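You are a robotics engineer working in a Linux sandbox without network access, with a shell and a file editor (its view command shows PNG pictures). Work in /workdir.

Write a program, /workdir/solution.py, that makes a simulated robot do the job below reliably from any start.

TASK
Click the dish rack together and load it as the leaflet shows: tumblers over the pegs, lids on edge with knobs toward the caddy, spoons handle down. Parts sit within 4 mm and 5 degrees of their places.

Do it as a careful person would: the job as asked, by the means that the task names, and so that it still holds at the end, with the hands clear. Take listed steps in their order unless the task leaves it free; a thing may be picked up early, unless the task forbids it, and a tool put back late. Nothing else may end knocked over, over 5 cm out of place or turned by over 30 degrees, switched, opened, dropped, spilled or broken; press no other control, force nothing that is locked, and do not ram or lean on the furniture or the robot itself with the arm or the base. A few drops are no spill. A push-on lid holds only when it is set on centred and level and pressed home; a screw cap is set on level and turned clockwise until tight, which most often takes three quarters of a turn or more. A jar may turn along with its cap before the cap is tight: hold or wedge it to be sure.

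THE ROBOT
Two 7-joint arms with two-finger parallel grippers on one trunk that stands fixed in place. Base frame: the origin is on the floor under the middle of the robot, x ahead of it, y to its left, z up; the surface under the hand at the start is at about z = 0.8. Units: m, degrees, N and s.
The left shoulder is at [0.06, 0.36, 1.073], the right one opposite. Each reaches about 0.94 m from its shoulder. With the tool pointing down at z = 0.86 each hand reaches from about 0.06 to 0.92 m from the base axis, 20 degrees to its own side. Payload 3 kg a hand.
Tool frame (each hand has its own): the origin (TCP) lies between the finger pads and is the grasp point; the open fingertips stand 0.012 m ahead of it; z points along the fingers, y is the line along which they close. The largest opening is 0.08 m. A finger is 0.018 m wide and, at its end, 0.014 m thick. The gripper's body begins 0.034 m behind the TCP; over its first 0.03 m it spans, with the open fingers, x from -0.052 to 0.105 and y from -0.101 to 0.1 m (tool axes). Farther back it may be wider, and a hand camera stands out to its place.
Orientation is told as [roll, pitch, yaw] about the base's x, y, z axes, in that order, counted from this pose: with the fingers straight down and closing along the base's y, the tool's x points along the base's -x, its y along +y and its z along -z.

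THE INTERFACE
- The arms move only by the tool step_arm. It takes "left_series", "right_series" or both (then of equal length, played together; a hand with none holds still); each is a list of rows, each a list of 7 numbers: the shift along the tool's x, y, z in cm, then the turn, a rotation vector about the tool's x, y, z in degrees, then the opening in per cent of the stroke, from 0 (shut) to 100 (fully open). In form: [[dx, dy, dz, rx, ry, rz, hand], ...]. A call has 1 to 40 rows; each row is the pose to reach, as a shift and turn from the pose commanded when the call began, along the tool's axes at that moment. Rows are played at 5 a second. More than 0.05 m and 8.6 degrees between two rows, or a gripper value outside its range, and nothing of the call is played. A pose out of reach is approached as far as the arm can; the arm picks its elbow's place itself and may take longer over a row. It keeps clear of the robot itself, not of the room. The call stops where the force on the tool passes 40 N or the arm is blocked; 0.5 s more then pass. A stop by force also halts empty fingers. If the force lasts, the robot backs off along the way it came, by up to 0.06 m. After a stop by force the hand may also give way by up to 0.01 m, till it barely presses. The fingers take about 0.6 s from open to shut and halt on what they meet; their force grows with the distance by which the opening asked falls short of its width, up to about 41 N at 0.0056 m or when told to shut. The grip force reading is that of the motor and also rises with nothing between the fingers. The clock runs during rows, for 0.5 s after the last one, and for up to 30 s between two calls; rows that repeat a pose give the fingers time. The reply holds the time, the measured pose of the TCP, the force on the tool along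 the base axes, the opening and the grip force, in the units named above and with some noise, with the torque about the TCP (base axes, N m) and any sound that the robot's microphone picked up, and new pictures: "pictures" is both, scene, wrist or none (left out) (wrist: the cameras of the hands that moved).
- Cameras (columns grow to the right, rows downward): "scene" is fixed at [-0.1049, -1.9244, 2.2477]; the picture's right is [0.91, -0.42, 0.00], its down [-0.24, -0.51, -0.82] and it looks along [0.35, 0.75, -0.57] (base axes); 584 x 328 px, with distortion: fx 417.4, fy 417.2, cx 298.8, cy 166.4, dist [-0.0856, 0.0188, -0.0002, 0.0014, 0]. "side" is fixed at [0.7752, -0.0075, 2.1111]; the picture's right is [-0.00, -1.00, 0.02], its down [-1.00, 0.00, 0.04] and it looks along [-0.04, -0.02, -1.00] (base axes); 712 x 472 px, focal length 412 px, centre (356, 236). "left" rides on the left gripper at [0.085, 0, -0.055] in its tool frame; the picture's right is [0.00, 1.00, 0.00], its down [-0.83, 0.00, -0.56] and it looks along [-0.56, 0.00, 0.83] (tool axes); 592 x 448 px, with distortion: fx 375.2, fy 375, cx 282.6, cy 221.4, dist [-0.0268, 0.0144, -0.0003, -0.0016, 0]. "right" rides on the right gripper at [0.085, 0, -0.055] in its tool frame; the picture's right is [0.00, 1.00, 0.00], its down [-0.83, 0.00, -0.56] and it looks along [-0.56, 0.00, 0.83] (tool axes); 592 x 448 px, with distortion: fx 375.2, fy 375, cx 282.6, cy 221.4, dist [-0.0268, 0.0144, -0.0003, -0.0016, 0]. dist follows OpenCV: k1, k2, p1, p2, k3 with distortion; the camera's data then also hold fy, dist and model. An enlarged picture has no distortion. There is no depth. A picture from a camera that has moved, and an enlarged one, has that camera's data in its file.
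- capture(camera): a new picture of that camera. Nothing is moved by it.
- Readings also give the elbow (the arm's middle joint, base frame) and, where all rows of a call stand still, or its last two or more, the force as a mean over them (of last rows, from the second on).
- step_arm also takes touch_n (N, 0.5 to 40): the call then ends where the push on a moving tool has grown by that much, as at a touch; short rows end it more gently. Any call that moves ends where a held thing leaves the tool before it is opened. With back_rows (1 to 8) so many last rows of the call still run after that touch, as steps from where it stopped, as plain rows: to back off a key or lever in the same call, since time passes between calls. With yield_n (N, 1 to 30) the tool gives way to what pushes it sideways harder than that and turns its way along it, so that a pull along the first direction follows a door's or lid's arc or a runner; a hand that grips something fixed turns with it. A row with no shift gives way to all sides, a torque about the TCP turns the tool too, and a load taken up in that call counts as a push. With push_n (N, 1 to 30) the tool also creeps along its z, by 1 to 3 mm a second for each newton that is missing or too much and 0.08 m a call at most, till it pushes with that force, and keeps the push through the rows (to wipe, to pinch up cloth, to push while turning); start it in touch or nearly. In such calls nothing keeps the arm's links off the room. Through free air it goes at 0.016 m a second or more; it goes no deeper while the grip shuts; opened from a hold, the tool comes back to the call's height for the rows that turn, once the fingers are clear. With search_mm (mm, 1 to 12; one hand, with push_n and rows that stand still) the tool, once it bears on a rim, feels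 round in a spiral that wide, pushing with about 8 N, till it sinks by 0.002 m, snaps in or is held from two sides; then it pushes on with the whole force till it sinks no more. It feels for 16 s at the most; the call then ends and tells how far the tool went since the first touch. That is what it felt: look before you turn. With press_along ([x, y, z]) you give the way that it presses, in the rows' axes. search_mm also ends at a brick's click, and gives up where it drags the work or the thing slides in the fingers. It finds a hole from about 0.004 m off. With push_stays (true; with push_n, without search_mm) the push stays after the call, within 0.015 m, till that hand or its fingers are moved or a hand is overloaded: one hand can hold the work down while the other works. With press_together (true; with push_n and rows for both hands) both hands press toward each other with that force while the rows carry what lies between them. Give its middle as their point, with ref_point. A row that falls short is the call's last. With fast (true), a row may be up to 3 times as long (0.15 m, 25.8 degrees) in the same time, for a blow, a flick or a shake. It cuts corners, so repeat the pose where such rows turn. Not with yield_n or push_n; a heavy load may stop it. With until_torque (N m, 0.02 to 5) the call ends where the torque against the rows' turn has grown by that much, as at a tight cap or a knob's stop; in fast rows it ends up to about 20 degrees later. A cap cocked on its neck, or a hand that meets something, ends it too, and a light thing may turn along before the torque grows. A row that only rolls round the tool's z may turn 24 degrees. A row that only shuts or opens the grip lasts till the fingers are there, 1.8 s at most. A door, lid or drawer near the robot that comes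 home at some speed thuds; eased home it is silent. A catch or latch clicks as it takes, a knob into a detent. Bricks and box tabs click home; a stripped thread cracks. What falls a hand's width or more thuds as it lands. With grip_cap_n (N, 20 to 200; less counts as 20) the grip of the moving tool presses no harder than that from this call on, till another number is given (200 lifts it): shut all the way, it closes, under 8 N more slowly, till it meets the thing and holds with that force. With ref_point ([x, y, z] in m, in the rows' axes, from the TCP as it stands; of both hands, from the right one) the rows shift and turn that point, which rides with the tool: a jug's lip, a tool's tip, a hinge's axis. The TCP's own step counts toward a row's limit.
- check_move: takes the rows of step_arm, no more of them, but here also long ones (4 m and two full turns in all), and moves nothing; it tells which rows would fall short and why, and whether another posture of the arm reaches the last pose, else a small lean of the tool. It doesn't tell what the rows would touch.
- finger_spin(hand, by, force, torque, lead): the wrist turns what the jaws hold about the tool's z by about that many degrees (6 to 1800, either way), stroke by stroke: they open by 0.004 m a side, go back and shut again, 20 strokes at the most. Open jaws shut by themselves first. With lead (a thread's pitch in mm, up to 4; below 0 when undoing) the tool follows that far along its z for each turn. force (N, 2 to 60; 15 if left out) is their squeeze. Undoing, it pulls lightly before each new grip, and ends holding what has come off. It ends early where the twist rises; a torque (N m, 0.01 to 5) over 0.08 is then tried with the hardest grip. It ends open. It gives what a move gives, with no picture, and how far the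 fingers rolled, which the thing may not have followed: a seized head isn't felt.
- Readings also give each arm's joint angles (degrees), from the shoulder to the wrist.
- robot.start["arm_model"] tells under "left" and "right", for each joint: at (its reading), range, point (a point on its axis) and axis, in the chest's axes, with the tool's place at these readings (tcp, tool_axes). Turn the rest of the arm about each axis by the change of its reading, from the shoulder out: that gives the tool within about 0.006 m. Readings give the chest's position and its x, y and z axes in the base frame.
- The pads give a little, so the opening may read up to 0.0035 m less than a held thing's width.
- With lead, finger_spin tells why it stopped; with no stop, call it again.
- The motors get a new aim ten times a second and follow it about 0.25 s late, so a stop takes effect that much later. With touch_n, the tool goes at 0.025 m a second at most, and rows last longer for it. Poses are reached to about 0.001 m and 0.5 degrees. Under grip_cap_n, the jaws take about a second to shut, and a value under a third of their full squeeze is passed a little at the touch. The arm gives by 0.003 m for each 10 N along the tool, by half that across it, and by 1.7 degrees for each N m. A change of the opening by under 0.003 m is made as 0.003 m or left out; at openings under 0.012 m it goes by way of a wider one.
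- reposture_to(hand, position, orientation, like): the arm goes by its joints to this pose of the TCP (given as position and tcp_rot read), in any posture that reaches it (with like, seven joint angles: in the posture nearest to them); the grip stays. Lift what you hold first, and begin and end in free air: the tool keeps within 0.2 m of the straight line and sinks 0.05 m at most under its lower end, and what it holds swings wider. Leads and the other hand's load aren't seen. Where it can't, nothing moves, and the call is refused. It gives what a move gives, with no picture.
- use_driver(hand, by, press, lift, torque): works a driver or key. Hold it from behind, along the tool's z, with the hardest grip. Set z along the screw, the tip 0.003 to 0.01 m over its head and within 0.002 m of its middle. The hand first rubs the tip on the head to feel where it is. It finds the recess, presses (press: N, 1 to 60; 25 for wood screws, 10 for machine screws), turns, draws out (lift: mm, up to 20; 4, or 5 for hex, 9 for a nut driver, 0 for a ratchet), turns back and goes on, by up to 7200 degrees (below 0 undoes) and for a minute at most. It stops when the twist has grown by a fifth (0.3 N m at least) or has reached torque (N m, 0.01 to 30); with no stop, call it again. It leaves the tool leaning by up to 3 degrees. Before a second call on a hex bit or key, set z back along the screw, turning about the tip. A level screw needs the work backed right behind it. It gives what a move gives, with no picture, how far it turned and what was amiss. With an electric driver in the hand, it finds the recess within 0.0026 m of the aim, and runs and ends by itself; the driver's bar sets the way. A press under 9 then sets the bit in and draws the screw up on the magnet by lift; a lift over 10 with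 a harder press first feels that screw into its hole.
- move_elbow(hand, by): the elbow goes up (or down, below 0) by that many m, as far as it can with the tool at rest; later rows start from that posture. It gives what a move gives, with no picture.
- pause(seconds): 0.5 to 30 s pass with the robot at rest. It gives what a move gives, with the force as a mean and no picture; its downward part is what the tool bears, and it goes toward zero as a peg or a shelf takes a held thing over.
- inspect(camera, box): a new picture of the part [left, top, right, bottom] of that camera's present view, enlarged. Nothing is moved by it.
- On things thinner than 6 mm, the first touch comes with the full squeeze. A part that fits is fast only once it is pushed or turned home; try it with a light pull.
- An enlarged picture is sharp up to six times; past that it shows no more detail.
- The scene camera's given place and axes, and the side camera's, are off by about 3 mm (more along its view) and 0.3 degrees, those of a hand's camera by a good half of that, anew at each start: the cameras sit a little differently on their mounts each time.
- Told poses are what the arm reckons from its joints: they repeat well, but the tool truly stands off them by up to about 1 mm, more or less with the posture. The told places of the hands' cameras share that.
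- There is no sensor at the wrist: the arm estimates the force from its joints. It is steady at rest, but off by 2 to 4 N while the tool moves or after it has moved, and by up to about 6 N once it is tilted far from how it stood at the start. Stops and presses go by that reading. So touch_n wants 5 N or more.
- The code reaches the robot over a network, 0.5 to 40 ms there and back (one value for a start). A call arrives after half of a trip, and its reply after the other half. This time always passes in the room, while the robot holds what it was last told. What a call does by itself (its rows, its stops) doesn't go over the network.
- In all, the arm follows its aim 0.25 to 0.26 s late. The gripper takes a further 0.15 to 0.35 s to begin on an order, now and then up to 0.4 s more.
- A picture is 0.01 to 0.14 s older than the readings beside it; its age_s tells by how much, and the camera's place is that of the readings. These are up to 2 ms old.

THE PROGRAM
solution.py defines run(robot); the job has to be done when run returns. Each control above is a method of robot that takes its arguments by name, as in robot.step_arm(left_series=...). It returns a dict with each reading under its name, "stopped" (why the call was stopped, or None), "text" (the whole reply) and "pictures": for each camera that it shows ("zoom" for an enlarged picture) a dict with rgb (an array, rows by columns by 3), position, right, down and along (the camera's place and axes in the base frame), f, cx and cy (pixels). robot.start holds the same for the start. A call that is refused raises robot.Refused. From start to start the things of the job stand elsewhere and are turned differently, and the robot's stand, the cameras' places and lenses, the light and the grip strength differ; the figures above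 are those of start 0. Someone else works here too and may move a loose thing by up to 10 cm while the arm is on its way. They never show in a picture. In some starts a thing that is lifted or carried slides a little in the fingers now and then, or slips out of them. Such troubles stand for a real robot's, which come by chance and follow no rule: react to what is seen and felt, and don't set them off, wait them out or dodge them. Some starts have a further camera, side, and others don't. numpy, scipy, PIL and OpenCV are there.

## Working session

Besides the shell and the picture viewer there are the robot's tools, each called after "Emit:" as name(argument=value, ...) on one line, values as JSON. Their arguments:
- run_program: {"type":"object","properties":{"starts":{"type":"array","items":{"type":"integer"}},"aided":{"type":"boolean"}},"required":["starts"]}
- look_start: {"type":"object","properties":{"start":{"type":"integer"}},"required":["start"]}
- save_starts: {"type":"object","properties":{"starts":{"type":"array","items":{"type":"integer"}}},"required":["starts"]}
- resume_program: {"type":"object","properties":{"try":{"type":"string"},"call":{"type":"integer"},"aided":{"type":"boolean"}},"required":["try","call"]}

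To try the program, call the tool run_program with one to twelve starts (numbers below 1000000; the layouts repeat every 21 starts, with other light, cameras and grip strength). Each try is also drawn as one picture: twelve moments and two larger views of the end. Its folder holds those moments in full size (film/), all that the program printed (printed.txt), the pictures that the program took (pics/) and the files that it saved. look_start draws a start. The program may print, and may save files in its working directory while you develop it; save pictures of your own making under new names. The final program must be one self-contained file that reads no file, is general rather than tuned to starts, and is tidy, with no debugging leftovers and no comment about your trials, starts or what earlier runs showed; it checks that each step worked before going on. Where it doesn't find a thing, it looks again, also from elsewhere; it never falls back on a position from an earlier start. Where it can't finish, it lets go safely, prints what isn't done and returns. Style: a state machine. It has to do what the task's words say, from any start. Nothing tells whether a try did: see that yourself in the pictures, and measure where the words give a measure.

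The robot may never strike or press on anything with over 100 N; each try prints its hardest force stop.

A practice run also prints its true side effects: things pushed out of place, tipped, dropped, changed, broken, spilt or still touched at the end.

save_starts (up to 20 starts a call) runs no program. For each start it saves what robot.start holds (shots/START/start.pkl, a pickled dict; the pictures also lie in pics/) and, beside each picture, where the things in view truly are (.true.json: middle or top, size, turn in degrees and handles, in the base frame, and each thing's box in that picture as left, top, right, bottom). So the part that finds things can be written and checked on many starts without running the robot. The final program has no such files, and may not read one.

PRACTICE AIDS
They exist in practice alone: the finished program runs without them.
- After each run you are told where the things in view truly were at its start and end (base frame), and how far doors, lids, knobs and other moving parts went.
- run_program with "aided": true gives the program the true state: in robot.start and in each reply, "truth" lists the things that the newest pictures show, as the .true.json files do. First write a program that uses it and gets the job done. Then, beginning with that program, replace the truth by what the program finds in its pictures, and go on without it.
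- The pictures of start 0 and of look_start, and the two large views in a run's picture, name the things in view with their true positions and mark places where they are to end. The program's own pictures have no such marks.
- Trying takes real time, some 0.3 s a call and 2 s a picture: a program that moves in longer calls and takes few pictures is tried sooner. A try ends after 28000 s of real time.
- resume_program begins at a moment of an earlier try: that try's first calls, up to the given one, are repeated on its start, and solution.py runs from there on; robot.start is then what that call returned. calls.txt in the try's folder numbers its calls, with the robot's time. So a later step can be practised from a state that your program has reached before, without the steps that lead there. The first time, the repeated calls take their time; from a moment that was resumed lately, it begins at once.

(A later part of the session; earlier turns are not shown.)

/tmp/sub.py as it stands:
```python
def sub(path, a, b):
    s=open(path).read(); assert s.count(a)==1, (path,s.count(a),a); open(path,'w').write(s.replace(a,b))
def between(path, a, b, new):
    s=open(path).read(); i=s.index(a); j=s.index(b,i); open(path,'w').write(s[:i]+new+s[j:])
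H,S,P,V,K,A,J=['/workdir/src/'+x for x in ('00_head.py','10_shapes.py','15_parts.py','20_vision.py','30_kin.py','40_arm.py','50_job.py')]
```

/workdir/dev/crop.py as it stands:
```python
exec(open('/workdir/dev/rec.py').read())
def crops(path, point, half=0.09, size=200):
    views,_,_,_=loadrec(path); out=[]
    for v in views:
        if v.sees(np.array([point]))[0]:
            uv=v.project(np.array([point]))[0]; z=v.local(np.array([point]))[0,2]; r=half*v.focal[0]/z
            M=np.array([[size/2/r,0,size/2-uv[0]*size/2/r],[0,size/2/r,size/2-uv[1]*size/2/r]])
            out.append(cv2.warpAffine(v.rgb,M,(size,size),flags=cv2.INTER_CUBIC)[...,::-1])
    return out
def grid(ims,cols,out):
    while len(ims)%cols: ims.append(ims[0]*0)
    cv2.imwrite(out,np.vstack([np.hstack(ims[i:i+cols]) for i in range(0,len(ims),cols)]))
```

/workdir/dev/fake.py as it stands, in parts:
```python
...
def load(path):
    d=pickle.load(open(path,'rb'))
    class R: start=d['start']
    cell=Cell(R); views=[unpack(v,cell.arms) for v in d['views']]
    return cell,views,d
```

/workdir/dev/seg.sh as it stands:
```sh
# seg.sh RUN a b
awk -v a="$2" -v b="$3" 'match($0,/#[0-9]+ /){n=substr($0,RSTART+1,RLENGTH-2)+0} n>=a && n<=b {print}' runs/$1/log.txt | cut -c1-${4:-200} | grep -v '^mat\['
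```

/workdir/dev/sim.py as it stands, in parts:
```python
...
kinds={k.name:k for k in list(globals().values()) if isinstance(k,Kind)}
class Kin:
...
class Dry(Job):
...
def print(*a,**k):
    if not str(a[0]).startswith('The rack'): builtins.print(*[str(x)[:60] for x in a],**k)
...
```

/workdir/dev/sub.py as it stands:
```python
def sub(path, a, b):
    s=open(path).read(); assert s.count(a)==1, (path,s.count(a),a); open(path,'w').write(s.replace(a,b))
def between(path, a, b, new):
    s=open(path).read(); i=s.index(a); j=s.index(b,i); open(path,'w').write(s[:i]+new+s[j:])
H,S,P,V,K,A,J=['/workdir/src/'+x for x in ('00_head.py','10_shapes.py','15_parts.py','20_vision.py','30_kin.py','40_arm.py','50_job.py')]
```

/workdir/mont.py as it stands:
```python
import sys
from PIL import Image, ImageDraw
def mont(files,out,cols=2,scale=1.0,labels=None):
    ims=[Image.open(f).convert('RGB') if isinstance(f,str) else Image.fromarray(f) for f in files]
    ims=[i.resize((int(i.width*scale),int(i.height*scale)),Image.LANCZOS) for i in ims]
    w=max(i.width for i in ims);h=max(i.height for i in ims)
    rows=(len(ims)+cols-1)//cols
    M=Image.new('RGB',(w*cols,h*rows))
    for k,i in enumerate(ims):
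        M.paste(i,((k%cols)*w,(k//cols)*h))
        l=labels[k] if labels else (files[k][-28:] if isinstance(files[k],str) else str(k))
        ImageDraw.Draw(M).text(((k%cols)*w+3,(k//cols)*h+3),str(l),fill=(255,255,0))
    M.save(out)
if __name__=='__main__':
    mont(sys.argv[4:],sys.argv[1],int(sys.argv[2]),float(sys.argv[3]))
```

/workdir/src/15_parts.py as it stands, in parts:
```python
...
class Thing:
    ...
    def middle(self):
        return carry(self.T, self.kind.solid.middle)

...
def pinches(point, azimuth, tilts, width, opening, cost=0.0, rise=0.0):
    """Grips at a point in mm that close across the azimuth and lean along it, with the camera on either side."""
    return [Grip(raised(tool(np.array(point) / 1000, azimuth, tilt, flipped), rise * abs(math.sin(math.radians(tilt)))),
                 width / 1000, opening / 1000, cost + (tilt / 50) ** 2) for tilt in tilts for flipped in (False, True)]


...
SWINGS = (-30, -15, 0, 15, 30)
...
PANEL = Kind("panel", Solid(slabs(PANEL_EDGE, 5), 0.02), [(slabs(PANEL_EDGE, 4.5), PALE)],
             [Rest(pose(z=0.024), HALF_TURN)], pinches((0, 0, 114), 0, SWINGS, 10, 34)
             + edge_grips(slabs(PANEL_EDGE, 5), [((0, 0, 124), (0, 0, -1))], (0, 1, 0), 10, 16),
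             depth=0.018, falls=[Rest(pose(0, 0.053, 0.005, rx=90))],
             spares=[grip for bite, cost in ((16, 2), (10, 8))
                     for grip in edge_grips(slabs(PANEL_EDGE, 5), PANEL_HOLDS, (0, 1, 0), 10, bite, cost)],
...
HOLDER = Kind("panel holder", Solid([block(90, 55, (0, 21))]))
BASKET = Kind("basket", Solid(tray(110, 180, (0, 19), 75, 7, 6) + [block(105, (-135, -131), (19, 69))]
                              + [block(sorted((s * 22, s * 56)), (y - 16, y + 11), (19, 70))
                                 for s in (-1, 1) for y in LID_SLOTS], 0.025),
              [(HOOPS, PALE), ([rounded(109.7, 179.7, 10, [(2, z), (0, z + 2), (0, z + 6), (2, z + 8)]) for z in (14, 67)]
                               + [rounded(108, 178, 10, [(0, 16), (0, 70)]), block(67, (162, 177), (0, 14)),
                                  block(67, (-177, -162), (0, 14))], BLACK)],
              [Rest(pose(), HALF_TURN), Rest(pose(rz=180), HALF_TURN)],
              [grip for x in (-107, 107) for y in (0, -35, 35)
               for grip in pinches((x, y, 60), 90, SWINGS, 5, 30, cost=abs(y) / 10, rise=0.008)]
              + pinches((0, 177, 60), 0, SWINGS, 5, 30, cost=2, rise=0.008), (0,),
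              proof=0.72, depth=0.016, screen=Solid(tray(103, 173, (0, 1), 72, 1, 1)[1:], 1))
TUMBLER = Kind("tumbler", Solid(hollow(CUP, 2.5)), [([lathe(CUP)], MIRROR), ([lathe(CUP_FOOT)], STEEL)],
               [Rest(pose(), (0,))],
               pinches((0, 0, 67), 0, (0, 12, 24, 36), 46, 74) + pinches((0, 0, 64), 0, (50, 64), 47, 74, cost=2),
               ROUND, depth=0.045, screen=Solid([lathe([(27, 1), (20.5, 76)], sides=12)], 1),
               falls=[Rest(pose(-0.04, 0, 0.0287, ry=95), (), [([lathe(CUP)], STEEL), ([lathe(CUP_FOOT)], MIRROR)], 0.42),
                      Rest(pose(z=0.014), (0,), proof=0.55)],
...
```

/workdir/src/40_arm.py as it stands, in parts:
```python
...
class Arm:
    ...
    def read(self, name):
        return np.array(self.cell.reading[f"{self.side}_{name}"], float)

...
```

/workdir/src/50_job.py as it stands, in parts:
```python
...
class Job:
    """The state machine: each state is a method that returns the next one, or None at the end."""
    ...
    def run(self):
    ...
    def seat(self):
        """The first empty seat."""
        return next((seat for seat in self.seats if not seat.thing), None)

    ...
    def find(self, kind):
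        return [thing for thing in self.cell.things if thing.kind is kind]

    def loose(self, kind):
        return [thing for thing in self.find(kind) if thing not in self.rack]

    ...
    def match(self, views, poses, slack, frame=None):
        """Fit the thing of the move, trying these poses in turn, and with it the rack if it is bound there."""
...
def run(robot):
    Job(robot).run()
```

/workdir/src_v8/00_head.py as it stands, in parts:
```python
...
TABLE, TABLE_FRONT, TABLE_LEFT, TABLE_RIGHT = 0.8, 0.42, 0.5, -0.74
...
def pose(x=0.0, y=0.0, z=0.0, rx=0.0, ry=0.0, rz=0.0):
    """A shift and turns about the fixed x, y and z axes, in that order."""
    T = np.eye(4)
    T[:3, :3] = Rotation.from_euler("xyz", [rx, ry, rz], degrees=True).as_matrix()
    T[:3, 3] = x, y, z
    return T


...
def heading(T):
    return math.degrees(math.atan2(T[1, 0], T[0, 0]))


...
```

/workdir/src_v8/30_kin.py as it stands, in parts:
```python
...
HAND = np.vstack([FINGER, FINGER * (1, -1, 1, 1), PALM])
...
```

```bash
cd /workdir && bash dev/seg.sh 039_start16 130 146 260; cat runs/039_start14/printed.txt | cut -c1-200; grep -n "panel" runs/039_start14/log.txt | head -40 | cut -c1-220
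```

```text
  #130 t=189.8 l step p=[0.912, 0.3268, 0.8654] r=[0.4, 30.0, -179.5] F=[0.6, 0.1, -3.6] w=0.0049 stopped in row 10 (left hand): the force on the tool changed by as much as was asked; the commanded pose now lies on the row's line, as far along as the tool got
STATE release basket
  #131 t=190.9 l step p=[0.912, 0.3263, 0.8649] r=[-0.1, 29.7, -179.7] F=[0.7, -0.3, -0.9] w=0.03
  #132 t=192.4 l step p=[0.9119, 0.3266, 0.9645] r=[-0.1, 29.6, -179.7] F=[0.2, 0.2, -1.5] w=0.03
  #133 t=193.7 l step p=[0.9119, 0.3264, 0.9652] r=[-0.2, 29.6, -179.8] F=[0.3, 0.2, -1.3] w=0.0794
STATE check basket
    fit@134 check basket [0.2 -0.5 0.1] [0.1 -0.2 0.2] s=0.76 n=63
    fit@134 check basket [0.2 -0.5 0.4] [0.2 -0.4 0.2] s=0.76 n=62
#134 basket l67/4 [910.2 219.5 837.6] [759.7 -109.7 939.0]
STATE approach basket
  #135 t=194.8 r repo p=[0.3217, -0.5797, 1.2484] r=[0.2, -10.1, -40.0] F=[-0.5, -1.4, -0.3] w=0.0802
  #136 t=197.9 l repo p=[0.7335, 0.2184, 0.9618] r=[0.1, 15.2, -89.7] F=[-0.4, 0.0, -0.4] w=0.0794
    fit@137 approach basket [-0.5 -0.4 -0.1] [-0.1 0.0 -0.1] s=0.89 n=83
  #138 t=199.7 l step p=[0.7325, 0.2187, 0.897] r=[0.2, 14.8, -89.7] F=[-0.4, 0.4, -1.1] w=0.0296
    fit@139 approach basket [0.1 0.2 0.1] [0.1 0.0 0.0] s=0.89 n=79
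  #140 t=201.7 l step p=[0.7326, 0.2183, 0.8617] r=[0.2, 14.9, -89.6] F=[-0.2, 0.3, -0.4] w=0.0296
STATE grasp basket
  #141 t=202.8 l step p=[0.7325, 0.2188, 0.8614] r=[0.1, 15.1, -89.7] F=[-0.8, 0.9, -0.8] w=0.0049
  #142 t=203.8 l step p=[0.7324, 0.219, 0.8705] r=[-0.2, 15.2, -90.1] F=[0.1, 1.4, -5.3] w=0.0053
  #143 t=205.0 l step p=[0.7323, 0.2187, 0.9127] r=[0.4, 15.2, -90.0] F=[-0.6, -0.7, -1.3] w=0.0 stopped in row 2 (left hand): the held thing left the tool; the commanded pose is now the measured one
TROUBLE the basket has left the hand
STATE recover basket
  #144 t=206.1 l step p=[0.7325, 0.2187, 0.9126] r=[0.4, 15.2, -90.0] F=[-0.6, -0.6, -1.4] w=0.03
  #145 t=207.6 l step p=[0.7322, 0.2182, 1.0127] r=[0.4, 15.1, -90.0] F=[-1.0, -0.6, -1.9] w=0.03
STATE choose basket
STATE survey basket
  #146 t=210.5 l repo p=[0.3717, 0.4984, 1.2486] r=[0.0, -10.1, 24.0] F=[0.1, 0.2, -1.5] w=0.03
survey 1 missing []
#47 end panel 1 l5/2 [-0.2 -3.6 0.3] 1.9 REJECTED
#79 end panel 1 l6/1 [770.4 47.5 885.4] [770.7 51.2 829.0]
#92 end panel 1 align: the rack is no longer where it was
survey 2 missing ['caddy', 'panel']
survey 3 missing ['panel']
#179 end panel 1 l2/1 [685.9 296.5 885.8] [770.7 51.2 829.0]
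  #190 heard: thud
#193 end panel 1 align: the rack is no longer where it was
survey 4 missing ['spoon', 'caddy', 'panel']
survey 5 missing ['spoon', 'caddy', 'panel']
survey 6 missing ['spoon', 'caddy', 'panel']
#319 end panel 1 l3/1 [635.1 270.3 884.9] [770.7 51.2 829.0]
#333 end panel 1 align: the rack is no longer where it was
survey 7 missing ['caddy', 'panel']
survey 8 missing ['caddy', 'panel']
Not done: end panel 1, end panel 2, tumbler 1, tumbler 2, tumbler 3, tumbler 4, tumbler 5, tumbler 6, basket, lid 1, lid 2, lid 3, lid 4, caddy, spoon 1, spoon 2, spoon 3, spoon 4, spoon 5
calls 420 sim 778.2 real 1825
24:mat[682.5 -557.5 802.0]0 leaflet on its stand[1074.5 -491.0 955.0]0 base[808.1 -171.6 829.7]173 basket[869.6 288.6 838.1]14 small lid[689.1 -488.6 823.2]-1 small lid[693.7 -753.5 822.5]1 large lid[850.3 -489.4 823.2]2
51:STATE choose end panel 1
52:#47 end panel 1 l5/2 [570.5 142.6 877.2] [769.9 50.1 829.0]
53:STATE approach end panel 1
56:    fit@50 approach panel [-0.5 1.7 0.0] [0.0 0.0 0.1] s=0.80 n=67
58:    fit@52 approach panel [0.3 -0.7 0.1] [0.0 0.0 -0.0] s=0.91 n=39
60:STATE grasp end panel 1
64:STATE carry end panel 1
66:STATE align end panel 1
68:    fit@59 align panel [-2.0 -0.1 0.7] [0.0 -0.0 0.1] s=0.95 n=93 | base [0.9 0.6 0.1] [0.0 -0.0 0.1] s=0.97 n=96
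70:    fit@62 align panel [-0.0 -0.1 -0.3] [0.1 0.0 0.0] s=0.94 n=92 | base [-0.0 0.1 0.0] [0.0 -0.0 0.0] s=0.98 n=98
72:STATE insert end panel 1
83:STATE release end panel 1
87:STATE check end panel 1
88:    fit@78 check panel [-0.1 -3.2 0.1] [-1.8 0.3 0.3] s=0.79 n=79 | base [0.1 0.4 -0.2] [0.0 -0.0 0.0] s=0.92 n=80
89:    fit@78 check panel [0.0 -0.1 0.1] [-0.1 -0.1 -0.1] s=0.80 n=81 | base [0.1 0.4 -0.2] [0.0 -0.0 -0.0] s=0.93 n=80
90:#47 end panel 1 l5/2 [-0.2 -3.6 0.3] 1.9 REJECTED
91:STATE choose end panel 1
92:#79 end panel 1 l6/1 [770.4 47.5 885.4] [770.7 51.2 829.0]
93:STATE approach end panel 1
96:    fit@82 approach panel [-0.3 -0.1 0.0] [-0.1 0.0 0.1] s=0.96 n=61
98:    fit@84 approach panel [0.6 -0.2 -0.1] [0.1 -0.0 -0.1] s=0.85 n=44
100:STATE grasp end panel 1
104:STATE carry end panel 1
106:STATE align end panel 1
108:    fit@91 align panel [0.6 0.1 0.3] [-1.7 -0.0 0.6] s=0.89 n=87 | base [1.2 -0.9 -0.2] [-0.0 -0.0 0.1] s=0.07 n=2
110:STATE recover end panel 1
112:STATE carry end panel 1
116:STATE set_down end panel 1
117:    fit@97 set_down panel [1.4 0.3 0.5] [-1.4 -1.2 -0.2] s=0.83 n=34
120:STATE release end panel 1
124:STATE choose end panel 1
125:STATE survey end panel 1
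148:survey 2 missing ['caddy', 'panel']
149:mat[682.5 -557.5 802.0]0 leaflet on its stand[1074.5 -491.0 955.0]0 base[771.7 -118.3 829.4]0 panel holder[536.9 133.9 810.5]104 basket[869.3 288.8 838.2]14 small lid[689.2 -488.7 823.4]-0 small lid[693.4 -753.1 822.
150:STATE survey end panel 1
174:survey 3 missing ['panel']
175:mat[682.5 -557.5 802.0]0 leaflet on its stand[1074.5 -491.0 955.0]0 base[771.7 -118.3 829.4]0 panel holder[536.9 133.9 810.5]104 basket[869.3 288.8 838.2]14 small lid[689.2 -488.7 823.4]-0 small lid[693.4 -753.1 822.
176:STATE choose end panel 1
177:#179 end panel 1 l2/1 [685.9 296.5 885.8] [770.7 51.2 829.0]
```

```bash
cd /workdir && sed -n 64,90p runs/039_start14/log.txt | cut -c1-250; echo; grep -hE "^#[0-9]+ end panel . [lr][0-9]+/[0-9]+ \[[-0-9. ]+\] [0-9.]+ ?(REJECTED)?$" runs/03[0-9]*/log.txt | awk '{print $4, $5, $6,$7,$8,$9,$10}' | sort -k6 -n | awk '{printf "%s | ", $0} NR%3==0{print ""}' | tail -70
```

```text
STATE carry end panel 1
  #57 t=104.3 l repo p=[0.7698, 0.0498, 0.996] r=[-0.1, 0.0, 0.3] F=[-1.9, -0.3, -2.1] w=0.0099
STATE align end panel 1
  #58 t=107.8 r repo p=[0.7211, -0.226, 1.152] r=[0.1, -20.7, 79.9] F=[-1.0, 0.9, 0.1] w=0.0799
    fit@59 align panel [-2.0 -0.1 0.7] [0.0 -0.0 0.1] s=0.95 n=93 | base [0.9 0.6 0.1] [0.0 -0.0 0.1] s=0.97 n=96
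  #61 t=108.9 l step p=[0.7683, 0.0508, 0.9727] r=[-0.1, -0.1, 0.2] F=[-0.8, 0.4, -1.6] w=0.0099
    fit@62 align panel [-0.0 -0.1 -0.3] [0.1 0.0 0.0] s=0.94 n=92 | base [-0.0 0.1 0.0] [0.0 -0.0 0.0] s=0.98 n=98
  #64 t=109.8 l step p=[0.7684, 0.0509, 0.9722] r=[-0.1, 0.0, 0.7] F=[-0.6, -0.1, -1.4] w=0.0099
STATE insert end panel 1
  #65 t=111.7 l step p=[0.7684, 0.0499, 0.9474] r=[-0.1, 0.0, 0.7] F=[-1.0, -1.0, 0.5] w=0.0099 stopped in row 1 (left hand): the force on the tool changed by as much as was asked; the commanded pose now lies on the row's line, as far along as the to
  #66 t=112.6 l step p=[0.7685, 0.0498, 0.9473] r=[0.0, 0.0, 0.7] F=[-0.7, -1.0, 3.4] w=0.0099
  #67 t=113.5 l step p=[0.7685, 0.0498, 0.9473] r=[0.0, 0.0, 0.7] F=[-0.8, -0.9, 5.9] w=0.0099
  #68 t=114.4 l step p=[0.7685, 0.0499, 0.9472] r=[-0.1, -0.1, 0.7] F=[-0.3, -1.9, 8.6] w=0.0099
  #69 t=115.3 l step p=[0.7685, 0.0499, 0.9472] r=[-0.1, -0.1, 0.7] F=[-0.4, -1.9, 10.0] w=0.0099
  #70 t=116.2 l step p=[0.7686, 0.0499, 0.9472] r=[-0.1, -0.1, 0.7] F=[-1.2, -1.4, 14.4] w=0.0099
  #71 t=117.1 l step p=[0.7688, 0.0498, 0.9471] r=[-0.1, -0.1, 0.7] F=[-1.5, -1.3, 16.0] w=0.0099
  #72 t=118.0 l step p=[0.7693, 0.0496, 0.9471] r=[-0.2, -0.2, 0.7] F=[-2.4, -0.9, 18.9] w=0.0099
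  #73 t=118.9 l step p=[0.7687, 0.0492, 0.9462] r=[-0.1, -0.2, 0.7] F=[-4.2, -0.6, 20.9] w=0.0099 heard: snap
  #74 t=119.6 l step p=[0.7687, 0.0492, 0.9462] r=[-0.1, -0.2, 0.7] F=[-1.2, -1.4, 11.7] w=0.0099
STATE release end panel 1
  #75 t=121.5 l step p=[0.7688, 0.0493, 0.9462] r=[-0.1, -0.2, 0.7] F=[0.2, -0.3, 0.0] w=0.034
  #76 t=122.9 l step p=[0.7691, 0.0502, 1.0377] r=[-0.1, -0.2, 0.7] F=[-1.8, -0.4, 0.1] w=0.034
  #77 t=124.4 l step p=[0.769, 0.05, 1.0373] r=[-0.1, -0.2, 0.7] F=[-1.9, -0.1, 0.3] w=0.0799
STATE check end panel 1
    fit@78 check panel [-0.1 -3.2 0.1] [-1.8 0.3 0.3] s=0.79 n=79 | base [0.1 0.4 -0.2] [0.0 -0.0 0.0] s=0.92 n=80
    fit@78 check panel [0.0 -0.1 0.1] [-0.1 -0.1 -0.1] s=0.80 n=81 | base [0.1 0.4 -0.2] [0.0 -0.0 -0.0] s=0.93 n=80
#47 end panel 1 l5/2 [-0.2 -3.6 0.3] 1.9 REJECTED

1 l5/2 [-0.3 -1.6 -0.1] 0.1  | 1 l2/2 [-0.4 -1.5 -0.1] 0.2  | 1 l4/2 [-0.0 -1.5 -0.1] 0.2  | 
1 l5/2 [0.0 -1.6 -0.0] 0.2  | 2 r3/2 [-0.3 1.8 -0.4] 0.2  | 1 l5/2 [-0.3 -1.7 0.2] 0.3  | 
1 l5/2 [-0.3 -1.9 0.2] 0.3  | 1 l7/2 [-0.3 -1.4 -0.2] 0.3  | 2 r4/1 [-0.1 1.2 -0.5] 0.3  | 
2 r5/1 [-0.1 1.3 -0.6] 0.3  | 2 r5/1 [-0.3 1.1 -0.4] 0.3  | 1 l3/2 [0.0 -2.0 -0.1] 0.4  | 
1 l5/2 [0.1 -1.7 -0.1] 0.4  | 2 r4/1 [-0.1 0.9 -0.3] 0.4  | 1 l5/2 [0.4 -1.2 -0.1] 0.5  | 
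1 l4/1 [-0.2 -1.0 0.0] 0.6  | 1 l5/2 [0.7 -0.7 -0.1] 0.6  | 1 l7/1 [-0.7 -2.4 0.2] 0.8  | 
1 l7/2 [-0.9 -2.7 0.2] 0.8  | 1 l7/2 [0.1 -0.7 -0.3] 0.8  | 2 r4/1 [-0.6 2.3 -0.0] 0.8  | 
2 r5/1 [-0.6 2.2 -0.0] 0.8  | 1 l5/2 [-0.1 -0.5 -0.2] 0.9  | 1 l4/2 [-0.1 -0.3 -0.4] 1.0  | 
1 l4/2 [0.2 -0.4 -0.3] 1.0  | 1 l4/2 [0.4 -0.2 -0.4] 1.0  | 1 l5/1 [0.7 -0.6 -0.2] 1.0  | 
1 l7/1 [-0.1 -0.4 -0.3] 1.0  | 1 l2/2 [0.1 -0.3 -0.4] 1.1  | 1 l5/1 [0.5 -0.3 -0.3] 1.1  | 
2 r3/2 [0.3 0.0 -0.7] 1.1  | 2 r5/1 [-0.0 0.0 -0.4] 1.1  | 1 l2/2 [-0.5 -3.1 0.0] 1.2  | 
1 l2/2 [-0.7 -2.8 0.1] 1.2  | 1 l2/2 [0.0 -0.3 -0.2] 1.2  | 1 l2/2 [0.2 -0.2 -0.2] 1.2  | 
1 l4/1 [0.0 -0.2 0.1] 1.2  | 1 l5/2 [0.0 -0.1 -0.3] 1.2  | 2 r4/1 [-0.8 2.7 0.0] 1.2  | 
2 r4/1 [0.1 0.0 -0.6] 1.2  | 2 r5/1 [-0.8 2.7 0.0] 1.2  | 1 l5/1 [0.7 -0.2 0.2] 1.3  | 
1 l5/2 [-0.2 -3.1 -0.0] 1.3  | 1 l5/2 [-0.3 -3.1 0.2] 1.3  | 1 l5/2 [0.8 0.1 0.0] 1.3  | 
1 l7/1 [0.2 -0.1 -0.3] 1.3  | 2 r4/1 [-0.6 3.0 -0.1] 1.3  | 2 r4/1 [0.2 -0.2 -0.7] 1.3  | 
2 r4/1 [0.2 -0.3 -0.5] 1.3  | 1 l2/1 [0.3 0.1 -0.4] 1.4  | 1 l4/2 [-0.3 -2.9 0.3] 1.4  | 
1 l5/2 [0.1 -0.2 -0.2] 1.4  | 1 l5/2 [0.6 0.2 -0.4] 1.4  | 2 r4/1 [0.1 -0.2 -0.3] 1.4  | 
2 r5/1 [-0.0 -0.1 -0.5] 1.4  | 2 r5/1 [0.2 -0.2 -0.4] 1.4  | 1 l4/1 [0.1 0.1 -0.3] 1.5  | 
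1 l4/1 [0.2 0.0 -0.2] 1.5  | 1 l5/1 [0.0 0.1 -0.2] 1.5  | 1 l5/2 [0.1 -0.1 -0.0] 1.5  | 
1 l7/2 [-0.4 -2.8 0.1] 1.5  | 1 l9/2 [-0.4 -3.2 0.3] 1.5  | 2 r4/1 [-0.1 -0.3 -0.6] 1.5  | 
2 r4/1 [-0.2 -0.2 -0.3] 1.5  | 2 r4/1 [0.1 -0.2 -0.4] 1.5  | 2 r4/1 [0.1 -0.3 -0.7] 1.5  | 
2 r5/1 [0.1 -0.2 -0.4] 1.5  | 2 r6/1 [0.0 -0.5 -0.3] 1.5  | 2 r6/1 [0.2 -0.3 -0.4] 1.5  | 
2 r6/1 [0.3 -0.3 -0.5] 1.5  | 1 l4/1 [-0.2 -3.4 0.1] 1.6  | 1 l5/2 [0.9 0.2 0.3] 1.6  | 
2 r3/2 [0.1 -0.5 -0.3] 1.6  | 2 r4/1 [0.1 -0.4 -0.5] 1.6  | 2 r4/1 [0.1 -0.4 -0.5] 1.6  | 
2 r5/1 [0.2 -0.5 -0.7] 1.7  | 2 r5/1 [-0.9 3.3 0.0] 1.8  | 2 r5/1 [0.2 -0.4 -0.5] 1.8  | 
2 r6/2 [0.3 -0.7 -0.7] 1.8  | 1 l5/2 [-0.2 -3.6 0.3] 1.9 REJECTED | 2 r4/1 [0.1 -0.7 -0.5] 1.9  | 
2 r3/2 [0.3 -1.1 -0.7] 2.5  | 
```

```bash
cd /workdir && python - <<'E'
import re,glob,collections
rows=[]
for f in sorted(glob.glob('runs/0[23]*/log.txt')):
    L=open(f).read().split('\n')
    ins=sum(l.startswith('STATE insert end panel') for l in L); sn=sum('snap' in l for l in L)
    jam=sum('jam end panel' in l for l in L)
    if ins-jam!=sn: print(f,'inserts',ins,'jams',jam,'snaps',sn)
    for i,l in enumerate(L):
        m=re.match(r'#(\d+) (basket|base)( PARK| HAND)? ([lr])(\d+)/(\d+) \[(.*?)\] \[(.*?)\]$',l)
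        if m:
            ws=[];fz=[];st=None;tr='';fit=''
            for x in L[i+1:i+70]:
                if x.startswith('STATE'):
                    st=x.split()[1]
                    if st in('release','recover','choose'): break
                if x.startswith('TROUBLE'): tr=x
                if 'fit@' in x and st in('align','set_down') : fit=x.split('|')[0].split(None,3)[3]
                k=re.search(r' ([lr]) \w+ p=.*F=\[(.*?)\] w=([\d.]+)',x)
                if k and k[1]==m[4] and st in('grasp','carry','align'): ws.append(float(k[3])*1000)
            rows.append((m[2],int(m[5]),f[5:16],m[3] or '',m[4],'%.1f-%.1f'%(ws[0],max(ws)) if ws else '',fit,tr[:40]))
for r in sorted(rows):
    if r[0]=='basket' and (r[1]>=60 or r[-1] or (r[5] and float(r[5].split('-')[1])>5.6)): print(*r)
print(collections.Counter((r[0],r[1]>=60) for r in rows))
print(sorted(r[5] for r in rows if r[0]=='basket' and r[1]<60)[::6])
E
grep -h "0.1695\|0.168" src_v*/15_parts.py | sort | uniq -c
```

```text
runs/035_start3/log.txt inserts 8 jams 5 snaps 2
runs/035_start5/log.txt inserts 18 jams 15 snaps 0
runs/036_start3/log.txt inserts 6 jams 5 snaps 0
basket 9 031_start6/  PARK l 4.9-14.3 [-9.5 -0.2 14.7] [2.1 9.5 1.3] s=0.87 n=78 
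basket 64 031_start0/  l 5.1-5.1 [-0.4 -0.1 -0.0] [0.1 -0.1 -0.1] s=0.85 n=83  
basket 65 028_start13  l 5.1-7.2 [-0.3 0.3 -0.1] [2.4 -7.6 0.1] s=0.74 n=67  
basket 65 030_start5/  l 4.9-5.1 [-0.2 0.2 -0.8] [0.1 -9.9 0.1] s=0.70 n=62  
basket 65 031_start26  l 5.0-5.2 [0.0 0.0 -0.0] [0.0 -0.0 0.0] s=0.76 n=68  
basket 65 039_start13  l 5.1-11.7 [-0.0 0.0 -0.0] [0.0 -0.0 -0.0] s=0.79 n=71  
basket 65 039_start13  l 5.1-6.9 [-0.1 0.0 0.2] [0.2 0.4 0.0] s=0.80 n=72  TROUBLE the rack is no longer where it w
basket 67 025_start0/  l 5.1-5.1 [-0.3 0.4 0.1] [-0.0 -9.9 0.0] s=0.82 n=1785  
basket 67 028_start11  l 5.0-5.1 [-0.2 0.2 -1.3] [0.4 -8.5 0.0] s=0.50 n=47  
basket 67 028_start16  l 4.9-5.7 [-1.3 -0.1 -0.6] [0.2 -7.1 0.1] s=0.44 n=41  TROUBLE the rack is no longer where it w
basket 67 028_start16  l 4.9-5.7 [-2.8 -0.2 0.0] [0.1 -2.9 0.1] s=0.31 n=28  
basket 67 028_start17  l 5.0-5.0 [-0.0 0.0 0.1] [-0.0 -10.0 0.1] s=0.71 n=66  
basket 67 039_start16  l 4.9-5.3  TROUBLE the basket has left the hand
basket 67 039_start16  l 4.9-5.7 [0.0 0.0 0.0] [-0.0 -0.0 0.0] s=0.72 n=64  
basket 67 039_start17  l 5.0-5.0 [0.0 -0.0 -0.0] [0.0 -0.0 -0.0] s=0.69 n=66  
Counter({('base', False): 78, ('basket', False): 33, ('basket', True): 14})
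['4.9-14.3', '4.9-4.9', '5.0-5.0', '5.0-5.0', '5.0-5.0', '5.1-5.1']
      1             *(Seat(f"end panel {n}", PANEL, base, pose(0, y, 0.032)) for n, y in enumerate((0.1695, -0.1695), 1)),
      6             *(Seat(f"end panel {n}", PANEL, base, pose(0, y, 0.032), home) for n, y in enumerate((0.1695, -0.1695), 1)),
```

```bash
cd /workdir && cat dev/sim.py dev/all9.sh dev/fake.py | cut -c1-260; grep -hE "^#[0-9]+ basket( PARK| HAND)? [lr][0-9]+/[0-9]+ \[.*\] \[.*\]$" runs/03[19]_*/log.txt /dev/null | head -0; for f in runs/03[19]_*/log.txt; do echo $f $(grep -oE "basket\[[-0-9. ]+\]-?[0-9]+" $f | head -1) $(grep -hE "^#[0-9]+ basket( PARK| HAND)? [lr][0-9]+/[0-9]+ \[.*\] \[.*\]$" $f | cut -d' ' -f3-); done
```

```text
# kinematic dry run of the whole job on a surveyed layout
exec(open('dev/fake.py').read())
kinds={k.name:k for k in list(globals().values()) if isinstance(k,Kind)}
class Kin:
    class Refused(Exception): pass
    def __init__(s,start): s.start=start; s.l=dict(start); s.job=None; s.calls=0; s.travel=0
    def arm(s,h): return [a for a in s.job.cell.arms if a.side==h][0]
    def put(s,h,q):
        T=s.arm(h).chain.forward(q)[0][0]; s.l=dict(s.l); s.l.update({h+'_position':T[:3,3],h+'_tcp_rot':roll_pitch_yaw(T),h+'_joint angles':q,'stopped':None,'text':'snap'}); s.calls+=1; return s.l
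    def reposture_to(s,hand,position,orientation,like): s.travel+=1; a=s.arm(hand); s.top=max(getattr(s,'top',0),a.chain.forward(np.linspace(a.q,like,10))[0][:,2,3].max()); return s.put(hand,np.array(like))
    def step_arm(s,**kw):
        h='left' if 'left_series' in kw else 'right'; a=s.arm(h); T0=a.T; q=a.q[None]
        for r in kw[h+'_series']:
            q,c=a.chain.solve((T0@twist(np.r_[np.array(r[:3])/100,np.radians(r[3:6])]))[None],q,8)
            if not np.isfinite(c[0]): print('   IK short',h)
        s.put(h,q[0]); s.l[h+'_grip_width']=r[6]/1250 if r[6] else s.job.move.grip.width; return s.l
def fit(views,guesses,*a,**k): return [Match(np.eye(4),1.0,1.0) for g in guesses]
Arm.look=lambda s:None
class Dry(Job):
    def survey(s):
        if s.surveys: return s.finish
        s.surveys=1
        for a in s.cell.arms: s.cell.reading=s.cell.robot.put(a.side,a.home)
        return s.choose
    def carry(s):
        r=s.cell.robot; r.top=0; n=r.travel; x=Job.carry(s); s.log.append('h%d:%d'%(r.top*100-80,r.travel-n)) if len(sys.argv)<3 else 0; return x
    def approach(s):
        m=s.move; s.log.append(f"{s.seat.name[:3]}{'P' if s.parks else ''}:{m.arm.side[0]}{[g is m.grip for g in [*m.thing.kind.grips,*m.thing.kind.spares]].index(True)}/{m.cost:.0f}"+(f'@{m.end[0,3]:.2f},{m.end[1,3]:.2f},{heading(m.end):.0f}' if s.parks or no
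        return Job.approach(s)
    def finish(s):
        if s.seat:
            k=s.seat.kind; th=[t for t in s.cell.things if t.kind is k and t not in s.rack][0]
            for a in s.cell.arms if len(sys.argv)<3 else ():
                print('   why',s.seat.name,a.side,a.visits(th,k.grips,k.alike([th.T]))[0].min(1).round(0),a.visits(th,k.grips,k.alike([s.seat.T@s.seat.entries[0]]))[0].min(1).round(0) if s.seat.carrier else '')
            pickle.dump([(t.kind.name,t.T) for t in s.cell.things],open(f'/tmp/stuck{n}.pkl','wb'))
    def post_watcher(s,*a):
        o=s.move.arm.other; q=o.q; Job.post_watcher(s,*a)
        if np.allclose(q,o.q): s.log.append('NOWATCH')
import builtins
def print(*a,**k):
    if not str(a[0]).startswith('The rack'): builtins.print(*[str(x)[:60] for x in a],**k)
for n in map(int,sys.argv[1:]):
    d=pickle.load(open(f'sv/{n}.pkl','rb')); r=Kin(d['start']); j=r.job=Dry(r); j.log=[]; t=time.time()
    j.cell.things=th=[Thing(kinds[k],T) for k,T in pickle.load(open(f'sv/found{n}.pkl','rb'))]
    p=[x for x in th if x.kind is PANEL]; th.append(Thing(HOLDER,pose(*(p[0].middle+p[1].middle)[:2]/2,TABLE,rz=heading(p[0].T))))
    j.run(); print(n,'%.0fs'%(time.time()-t),r.calls,r.travel,*[x for x in j.log if len(sys.argv)<3 or '@' in x or '/' not in x or float(x.split('/')[1])>(7 if 'spo' in x else 4)],flush=True)
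export OMP_NUM_THREADS=1 OPENBLAS_NUM_THREADS=1; python $1 0 1 2 3 4 5 6 7 8 9 10 > /tmp/a.txt 2>&1 & python $1 11 12 13 14 15 16 17 18 19 20 > /tmp/b.txt 2>&1; wait; cat /tmp/a.txt /tmp/b.txt
import pickle,glob,json,time,sys
for f in sorted(glob.glob('/workdir/src/*.py')): exec(compile(open(f).read(),f,'exec'))
exec(open('/workdir/dev/spy.py').read())
np.set_printoptions(precision=3,suppress=True,linewidth=170)
class Fake:
    class Refused(Exception): pass
    def __init__(s,n):
        s.start=pickle.load(open(f'/workdir/shots/{n}/start.pkl','rb')); s.l=dict(s.start)
        s.start['truth']=json.load(open(glob.glob(f'/workdir/shots/{n}/pics/*side.true.json')[0]))['things']
from mont import mont
def load(path):
    d=pickle.load(open(path,'rb'))
    class R: start=d['start']
    cell=Cell(R); views=[unpack(v,cell.arms) for v in d['views']]
    return cell,views,d
runs/031_start0/log.txt basket[877.4 356.5 837.8]87 l64/3 [877.3 356.4 837.7] [760.6 -19.2 939.0]
runs/031_start1/log.txt basket[831.9 323.2 838.0]6 l5/1 [832.0 323.0 837.7] [760.8 -70.4 939.0]
runs/031_start19/log.txt basket[862.8 328.0 837.7]-2 l3/1 [862.8 328.0 837.7] [778.6 -79.4 939.0]
runs/031_start20/log.txt basket[907.0 324.1 837.7]51 l3/1 [907.0 324.1 837.7] [759.7 -90.0 939.0]
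runs/031_start23/log.txt basket[905.8 351.4 838.4]20 l3/1 [905.8 351.4 838.4] [761.3 -80.3 939.0]
runs/031_start25/log.txt basket[918.6 286.8 838.1]155 PARK l33/4 [918.6 286.8 838.1] [860.0 345.0 800.0] l3/2 [860.1 345.6 837.4] [759.1 -110.5 939.0]
runs/031_start26/log.txt basket[943.3 341.4 837.6]123 l65/4 [943.3 341.5 837.6] [760.5 -60.8 939.0]
runs/031_start31/log.txt basket[845.1 348.8 837.8]4 l5/1 [845.1 348.4 837.6] [759.9 -59.9 939.0]
runs/031_start35/log.txt basket[869.1 288.7 838.1]14 l3/1 [869.1 288.7 838.1] [769.6 -130.6 939.0]
runs/031_start6/log.txt basket[906.7 237.9 837.8]-105 PARK l9/6 [906.7 237.9 837.8] [860.0 270.0 800.0] l3/1 [860.7 268.8 837.2] [759.3 -110.6 939.0]
runs/031_start7/log.txt basket[841.7 264.7 837.6]-76
runs/031_start8/log.txt basket[814.5 362.9 837.5]-18 l3/1 [814.5 362.9 837.5] [760.6 -87.8 939.0]
runs/039_start12/log.txt basket[907.7 381.0 838.2]10 l5/1 [907.7 381.0 838.2] [759.1 -48.8 939.0]
runs/039_start13/log.txt basket[925.4 425.3 837.8]136 l65/5 [925.4 425.3 837.8] [759.0 -29.1 939.0] l65/5 [924.3 426.2 838.3] [758.6 -49.7 939.0]
runs/039_start14/log.txt basket[869.6 288.6 838.1]14
runs/039_start15/log.txt basket[838.9 211.8 837.6]-114 PARK l6/4 [838.9 211.8 837.6] [785.0 270.0 800.0] l3/2 [785.5 269.6 837.5] [760.0 -139.0 939.0]
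runs/039_start16/log.txt basket[905.1 288.8 838.0]176 PARK l30/6 [905.1 288.8 838.0] [910.0 220.0 800.0] l67/4 [910.2 219.5 837.6] [759.7 -109.7 939.0] l67/4 [907.3 218.9 837.6] [759.8 -109.9 939.0]
runs/039_start17/log.txt basket[869.6 244.2 837.8]84 l67/3 [869.6 244.2 837.8] [760.1 -89.2 939.0]
runs/039_start19/log.txt basket[862.9 328.0 837.6]-2 l3/1 [862.9 328.0 837.6] [779.3 -78.8 939.0]
runs/039_start20/log.txt basket[906.9 324.2 837.7]51 l3/1 [906.9 324.2 837.7] [759.3 -90.4 939.0]
```

```bash
cd /workdir && cat > dev/simbasket.py <<'E'
src=open('dev/sim.py').read(); exec(src[:src.index('for n in map(int,sys.argv[1:]):')])
import os
MODE=os.environ.get('MODE','none')
if MODE=='none': BASKET.grips=BASKET.grips[:60]
elif MODE!='keep':
    for g in BASKET.grips[60:]: g.cost+=float(MODE)
for n in map(int,sys.argv[1:]):
    d=pickle.load(open(f'sv/{n}.pkl','rb')); r=Kin(d['start']); j=r.job=Dry(r); j.log=[]; t=time.time()
    j.cell.things=th=[Thing(kinds[k],T) for k,T in pickle.load(open(f'sv/found{n}.pkl','rb'))]
    p=[x for x in th if x.kind is PANEL]; th.append(Thing(HOLDER,pose(*(p[0].middle+p[1].middle)[:2]/2,TABLE,rz=heading(p[0].T))))
    j.seats=j.seats[:10]
    ins=Job.choose
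    def choose(s):
        while s.seat and s.seat.kind in (PANEL,TUMBLER):
            t=s.loose(s.seat.kind)[0]; t.T=s.seat.T; s.seat.thing=t
        return ins(s)
    Dry.choose=choose
    b=j.find(BASKET)[0]; at='%.2f,%.2f,%.0f'%(*b.middle[:2],heading(b.T))
    j.run(); print(n,at,'%.0fs'%(time.time()-t),*j.log,flush=True)
E
MODE=none bash dev/all9.sh dev/simbasket.py
```

```text
0 0.88,0.36,87 7s bas:l2/7@0.76,-0.02,176 basP:l33/4@0.81,0.37,90 bas:l5/2
1 0.83,0.32,6 2s bas:r9/4@0.76,-0.07,176 bas:l5/1
2 0.91,0.35,20 2s bas:r5/1@0.76,-0.08,180 bas:l3/1
3 0.73,0.36,-3 2s bas:r5/1@0.76,-0.10,180 bas:l3/2
4 0.92,0.29,155 8s bas:r5/1@0.76,-0.11,180 basP:l33/4@0.86,0.35,90 bas:l3/2
5 0.95,0.34,123 7s bas:l2/4@0.76,-0.05,180 basP:l33/4@0.84,0.37,90 bas:l3/1
6 0.91,0.24,-105 7s bas:r9/6@0.76,-0.11,180 basP:l9/6@0.86,0.27,0 bas:l3/1
7 0.84,0.26,-76 2s bas:r9/5@0.77,-0.09,-172 bas:l5/3
8 0.81,0.36,-18 2s bas:r5/1@0.76,-0.09,180 bas:l3/1
9 0.89,0.35,2 2s bas:r5/2@0.77,-0.09,176 bas:l3/1
10 0.84,0.35,4 2s bas:r7/3@0.76,-0.06,-176 bas:l5/1
11 0.90,0.31,96 2s bas:r5/1@0.76,-0.10,180 bas:l23/6
12 0.91,0.38,10 2s bas:r5/2@0.76,-0.05,180 bas:l5/1
13 0.93,0.42,136 8s bas:r5/3@0.76,-0.03,180 basP:l33/4@0.86,0.37,90 bas:l3/2
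14 0.87,0.29,14 2s bas:r5/2@0.77,-0.13,180 bas:l3/1
15 0.84,0.21,-114 8s bas:r5/1@0.76,-0.14,180 basP:l6/4@0.79,0.27,-60 bas:l3/2
16 0.90,0.29,176 8s bas:r5/1@0.76,-0.10,180 basP:l30/7@0.91,0.32,90 bas:l23/5
17 0.87,0.24,84 7s bas:r5/1@0.76,-0.09,180 basP:l33/4@0.84,0.35,90 bas:l3/1
18 0.89,0.32,-152 7s bas:r5/2@0.77,-0.10,180 basP:l32/4@0.86,0.32,90 bas:l3/2
19 0.86,0.33,-2 2s bas:r3/4@0.78,-0.08,180 bas:l3/1
20 0.91,0.33,51 2s bas:r5/1@0.76,-0.09,180 bas:l3/1
```

```bash
cd /workdir && python - <<'E'
exec(open('/workdir/dev/sub.py').read())
sub(P,"""              [grip for x in (-107, 107) for y in (0, -35, 35)
               for grip in pinches((x, y, 60), 90, SWINGS, 5, 30, cost=abs(y) / 10, rise=0.008)]
              + pinches((0, 177, 60), 0, SWINGS, 5, 30, cost=2, rise=0.008), (0,),
""","""              [grip for x in (-107, 107) for y in (0, -35, 35)
               for grip in pinches((x, y, 60), 90, SWINGS, 5, 30, cost=abs(y) / 10, rise=0.008)], (0,),
""")
sub(P,"enumerate((0.1695, -0.1695), 1))","enumerate((0.168, -0.168), 1))")
E
cat dev/resurvey.py dev/tcrop.py dev/svw.py | cut -c1-240; ls runs/039_start16/rec | grep survey; python dev/tcrop.py 039_start16:4:0.529,0.411
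```

```text
# resurvey.py RUN:k ... : redo survey k offline from the state before it
exec(open('/workdir/dev/tcrop.py').read().split("if __name__")[0])
import re
def need(kind): return sum(s.kind is kind for s in leaflet())
def redo(r,k):
    path=sorted(glob.glob(f'runs/{r}/rec/*survey*'))[int(k)]; n=int(path[-15:-11]); views,_,known,_=loadrec(path); t=time.time()
    d=pickle.load(open([p for p in sorted(glob.glob(f'runs/{r}/rec/state*')) if int(p[-8:-4])<=n][-1],'rb'))
    log=open(f'runs/{r}/log.txt').read(); j=log.index(f'  #{n-1} '); i=log.rindex('STATE recover',0,j)
    spot=np.array(eval(re.findall(r'p=(\[.*?\])',log[:i])[-1])[:2])
    old=[Thing(KINDS[k_],T) for i,(k_,T) in enumerate(d['things']) if i not in d['seats'] and KINDS[k_] in SEARCH_ORDER]
    known=[x for x in known if not any(x.kind is o.kind and norm(x.middle-o.middle)<0.002 for o in old)]
    scan=Scan(views,known); scan.confirm([o for kind in SEARCH_ORDER for o in old if o.kind is kind]); n0=len(scan.known)
    lack=lambda kind: need(kind)-sum(x.kind is kind for x in scan.known)
    for kind in SEARCH_ORDER: scan.find(kind,lack(kind))
    n1=len(scan.known); how={}
    for kind in SEARCH_ORDER:
        for f,fall in enumerate(kind.falls):
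            while lack(kind) and scan.find_fallen(kind,fall,spot): how.setdefault(id(scan.known[-1]),f)
    new=[(x,'find' if i<n1 else f'fall{how[id(x)]}') for i,x in enumerate(scan.known) if i>=n0 and (i>=n1 or not any(o.kind is x.kind and norm(o.middle-x.middle)<0.005 for o in old))]
    print(r,k,'%.0fs'%(time.time()-t),*[f"{x.kind.name} {h} {R1(x.middle)} z{R1(x.T[:3,2],1)} s={fit(views,[Guess([x],ASLANT_SLACK)],scan.known)[0].support:.2f};" for x,h in new],'MISSING' if any(map(lack,SEARCH_ORDER)) else '',[kind.name f
    pickle.dump([(t.kind.name,t.T) for t in scan.known],open(f'sv/fall_{r}_{k}.pkl','wb'))
    pickle.dump([im for x,h in new for im in pc(views,x.middle,half=max(0.09,norm(x.kind.solid.high-x.kind.solid.low)*0.7),n=2,things=[x],label=f'{r[9:]}:{k} {h}')],open(f'/tmp/rs_{r}_{k}.pkl','wb'))
if __name__=='__main__' and sys.argv[0].endswith('resurvey.py'):
    if sys.argv[1]=='show': grid([im for a in sys.argv[2:] for im in pickle.load(open('/tmp/rs_%s_%s.pkl'%tuple(a.split(':')),'rb'))],8,'v/c.png')
    else:
        for a in sys.argv[1:]: redo(*a.split(':'))
# tcrop.py RUN:k:x,y[:half] ... crops round a point in the 4 nearest views
exec(open('/workdir/dev/crop.py').read())
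def pc(views,p,half=0.09,size=200,n=4,things=(),label=''):
    out=[]
    for v in sorted(views,key=lambda v:norm(v.project(np.array([p]))[0]-v.centre)+1e3*(not v.sees(np.array([p]))[0]))[:n]:
        uv=v.project(np.array([p]))[0]; rr=half*v.focal[0]/v.local(np.array([p]))[0,2]; s=size/2/rr
        im=cv2.warpAffine(v.rgb,np.array([[s,0,size/2-uv[0]*s],[0,s,size/2-uv[1]*s]]),(size,size),flags=cv2.INTER_CUBIC)[...,::-1].copy()
        for t in things:
            for pieces,_ in t.kind.marks[:1]:
                for u in v.project(carry(t.T,outline(v,pieces,t.T,[])[0])): cv2.circle(im,tuple(int(x) for x in np.clip((u-uv)*s+size/2,-9,9999)),1,(0,0,255),-1)
        cv2.putText(im,label,(4,14),0,0.45,(0,255,255),1); out.append(im)
    return out
if __name__=='__main__' and sys.argv[0].endswith('tcrop.py'):
    ims=[]
    for a in sys.argv[1:]:
        r,k,xy=a.split(':'); views=loadrec(sorted(glob.glob(f'runs/{r}/rec/*survey*'))[int(k)])[0]
        ims+=pc(views,np.array([*map(float,xy.split(',')),0.83]),label=a[9:])
    grid(ims,8,'v/c.png')
# svw.py RUN:k[:x,y] ... crops of survey k with the things of the state after it drawn in
exec(open('/workdir/dev/crop.py').read())
def svcrop(a,half=0.2,size=400,n=2):
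    r,k,*xy=a.split(':'); path=sorted(glob.glob(f'runs/{r}/rec/*survey*'))[int(k)]; m=int(path[-15:-11]); views=loadrec(path)[0]
    d=pickle.load(open([p for p in sorted(glob.glob(f'runs/{r}/rec/state*')) if int(p[-8:-4])>m][0],'rb'))
    things=[Thing(KINDS[k_],T) for k_,T in d['things']]; loose=[t for i,t in enumerate(things) if i not in d['seats'] and t.kind.grips]
    fl=[t for t in loose if t.fallen]; print(a,[(t.kind.name,R1(t.middle),R1(t.T[:3,1],1),R1(t.T[:3,2],1)) for t in fl])
    p=np.array([*map(float,xy[0].split(',')),0.83]) if xy else fl[0].middle if fl else np.array([0.7,0.1,0.83]); out=[]
    for v in sorted(views,key=lambda v:norm(v.project(np.array([p]))[0]-v.centre))[:n]:
        uv=v.project(np.array([p]))[0]; rr=half*v.focal[0]/v.local(np.array([p]))[0,2]; s=size/2/rr
        im=cv2.warpAffine(v.rgb,np.array([[s,0,size/2-uv[0]*s],[0,s,size/2-uv[1]*s]]),(size,size),flags=cv2.INTER_CUBIC)[...,::-1].copy()
        for t in loose:
            for pieces,_ in t.kind.marks[:1]:
                for u in v.project(carry(t.T,outline(v,pieces,t.T,[])[0])): cv2.circle(im,tuple(int(x) for x in np.clip((u-uv)*s+size/2,-9,9999)),1,(0,0,255) if t.fallen else (0,255,0),-1)
        cv2.putText(im,a[9:],(4,20),0,0.7,(0,255,255),2); out.append(im)
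    return out
if __name__=='__main__' and sys.argv[0].endswith('svw.py'): grid(sum((svcrop(a) for a in sys.argv[1:]),[]),4,'v/c.png')
0005_survey.pkl
0150_survey.pkl
0274_survey.pkl
0346_survey.pkl
0388_survey.pkl
0428_survey.pkl
0513_survey.pkl
0554_survey.pkl
```

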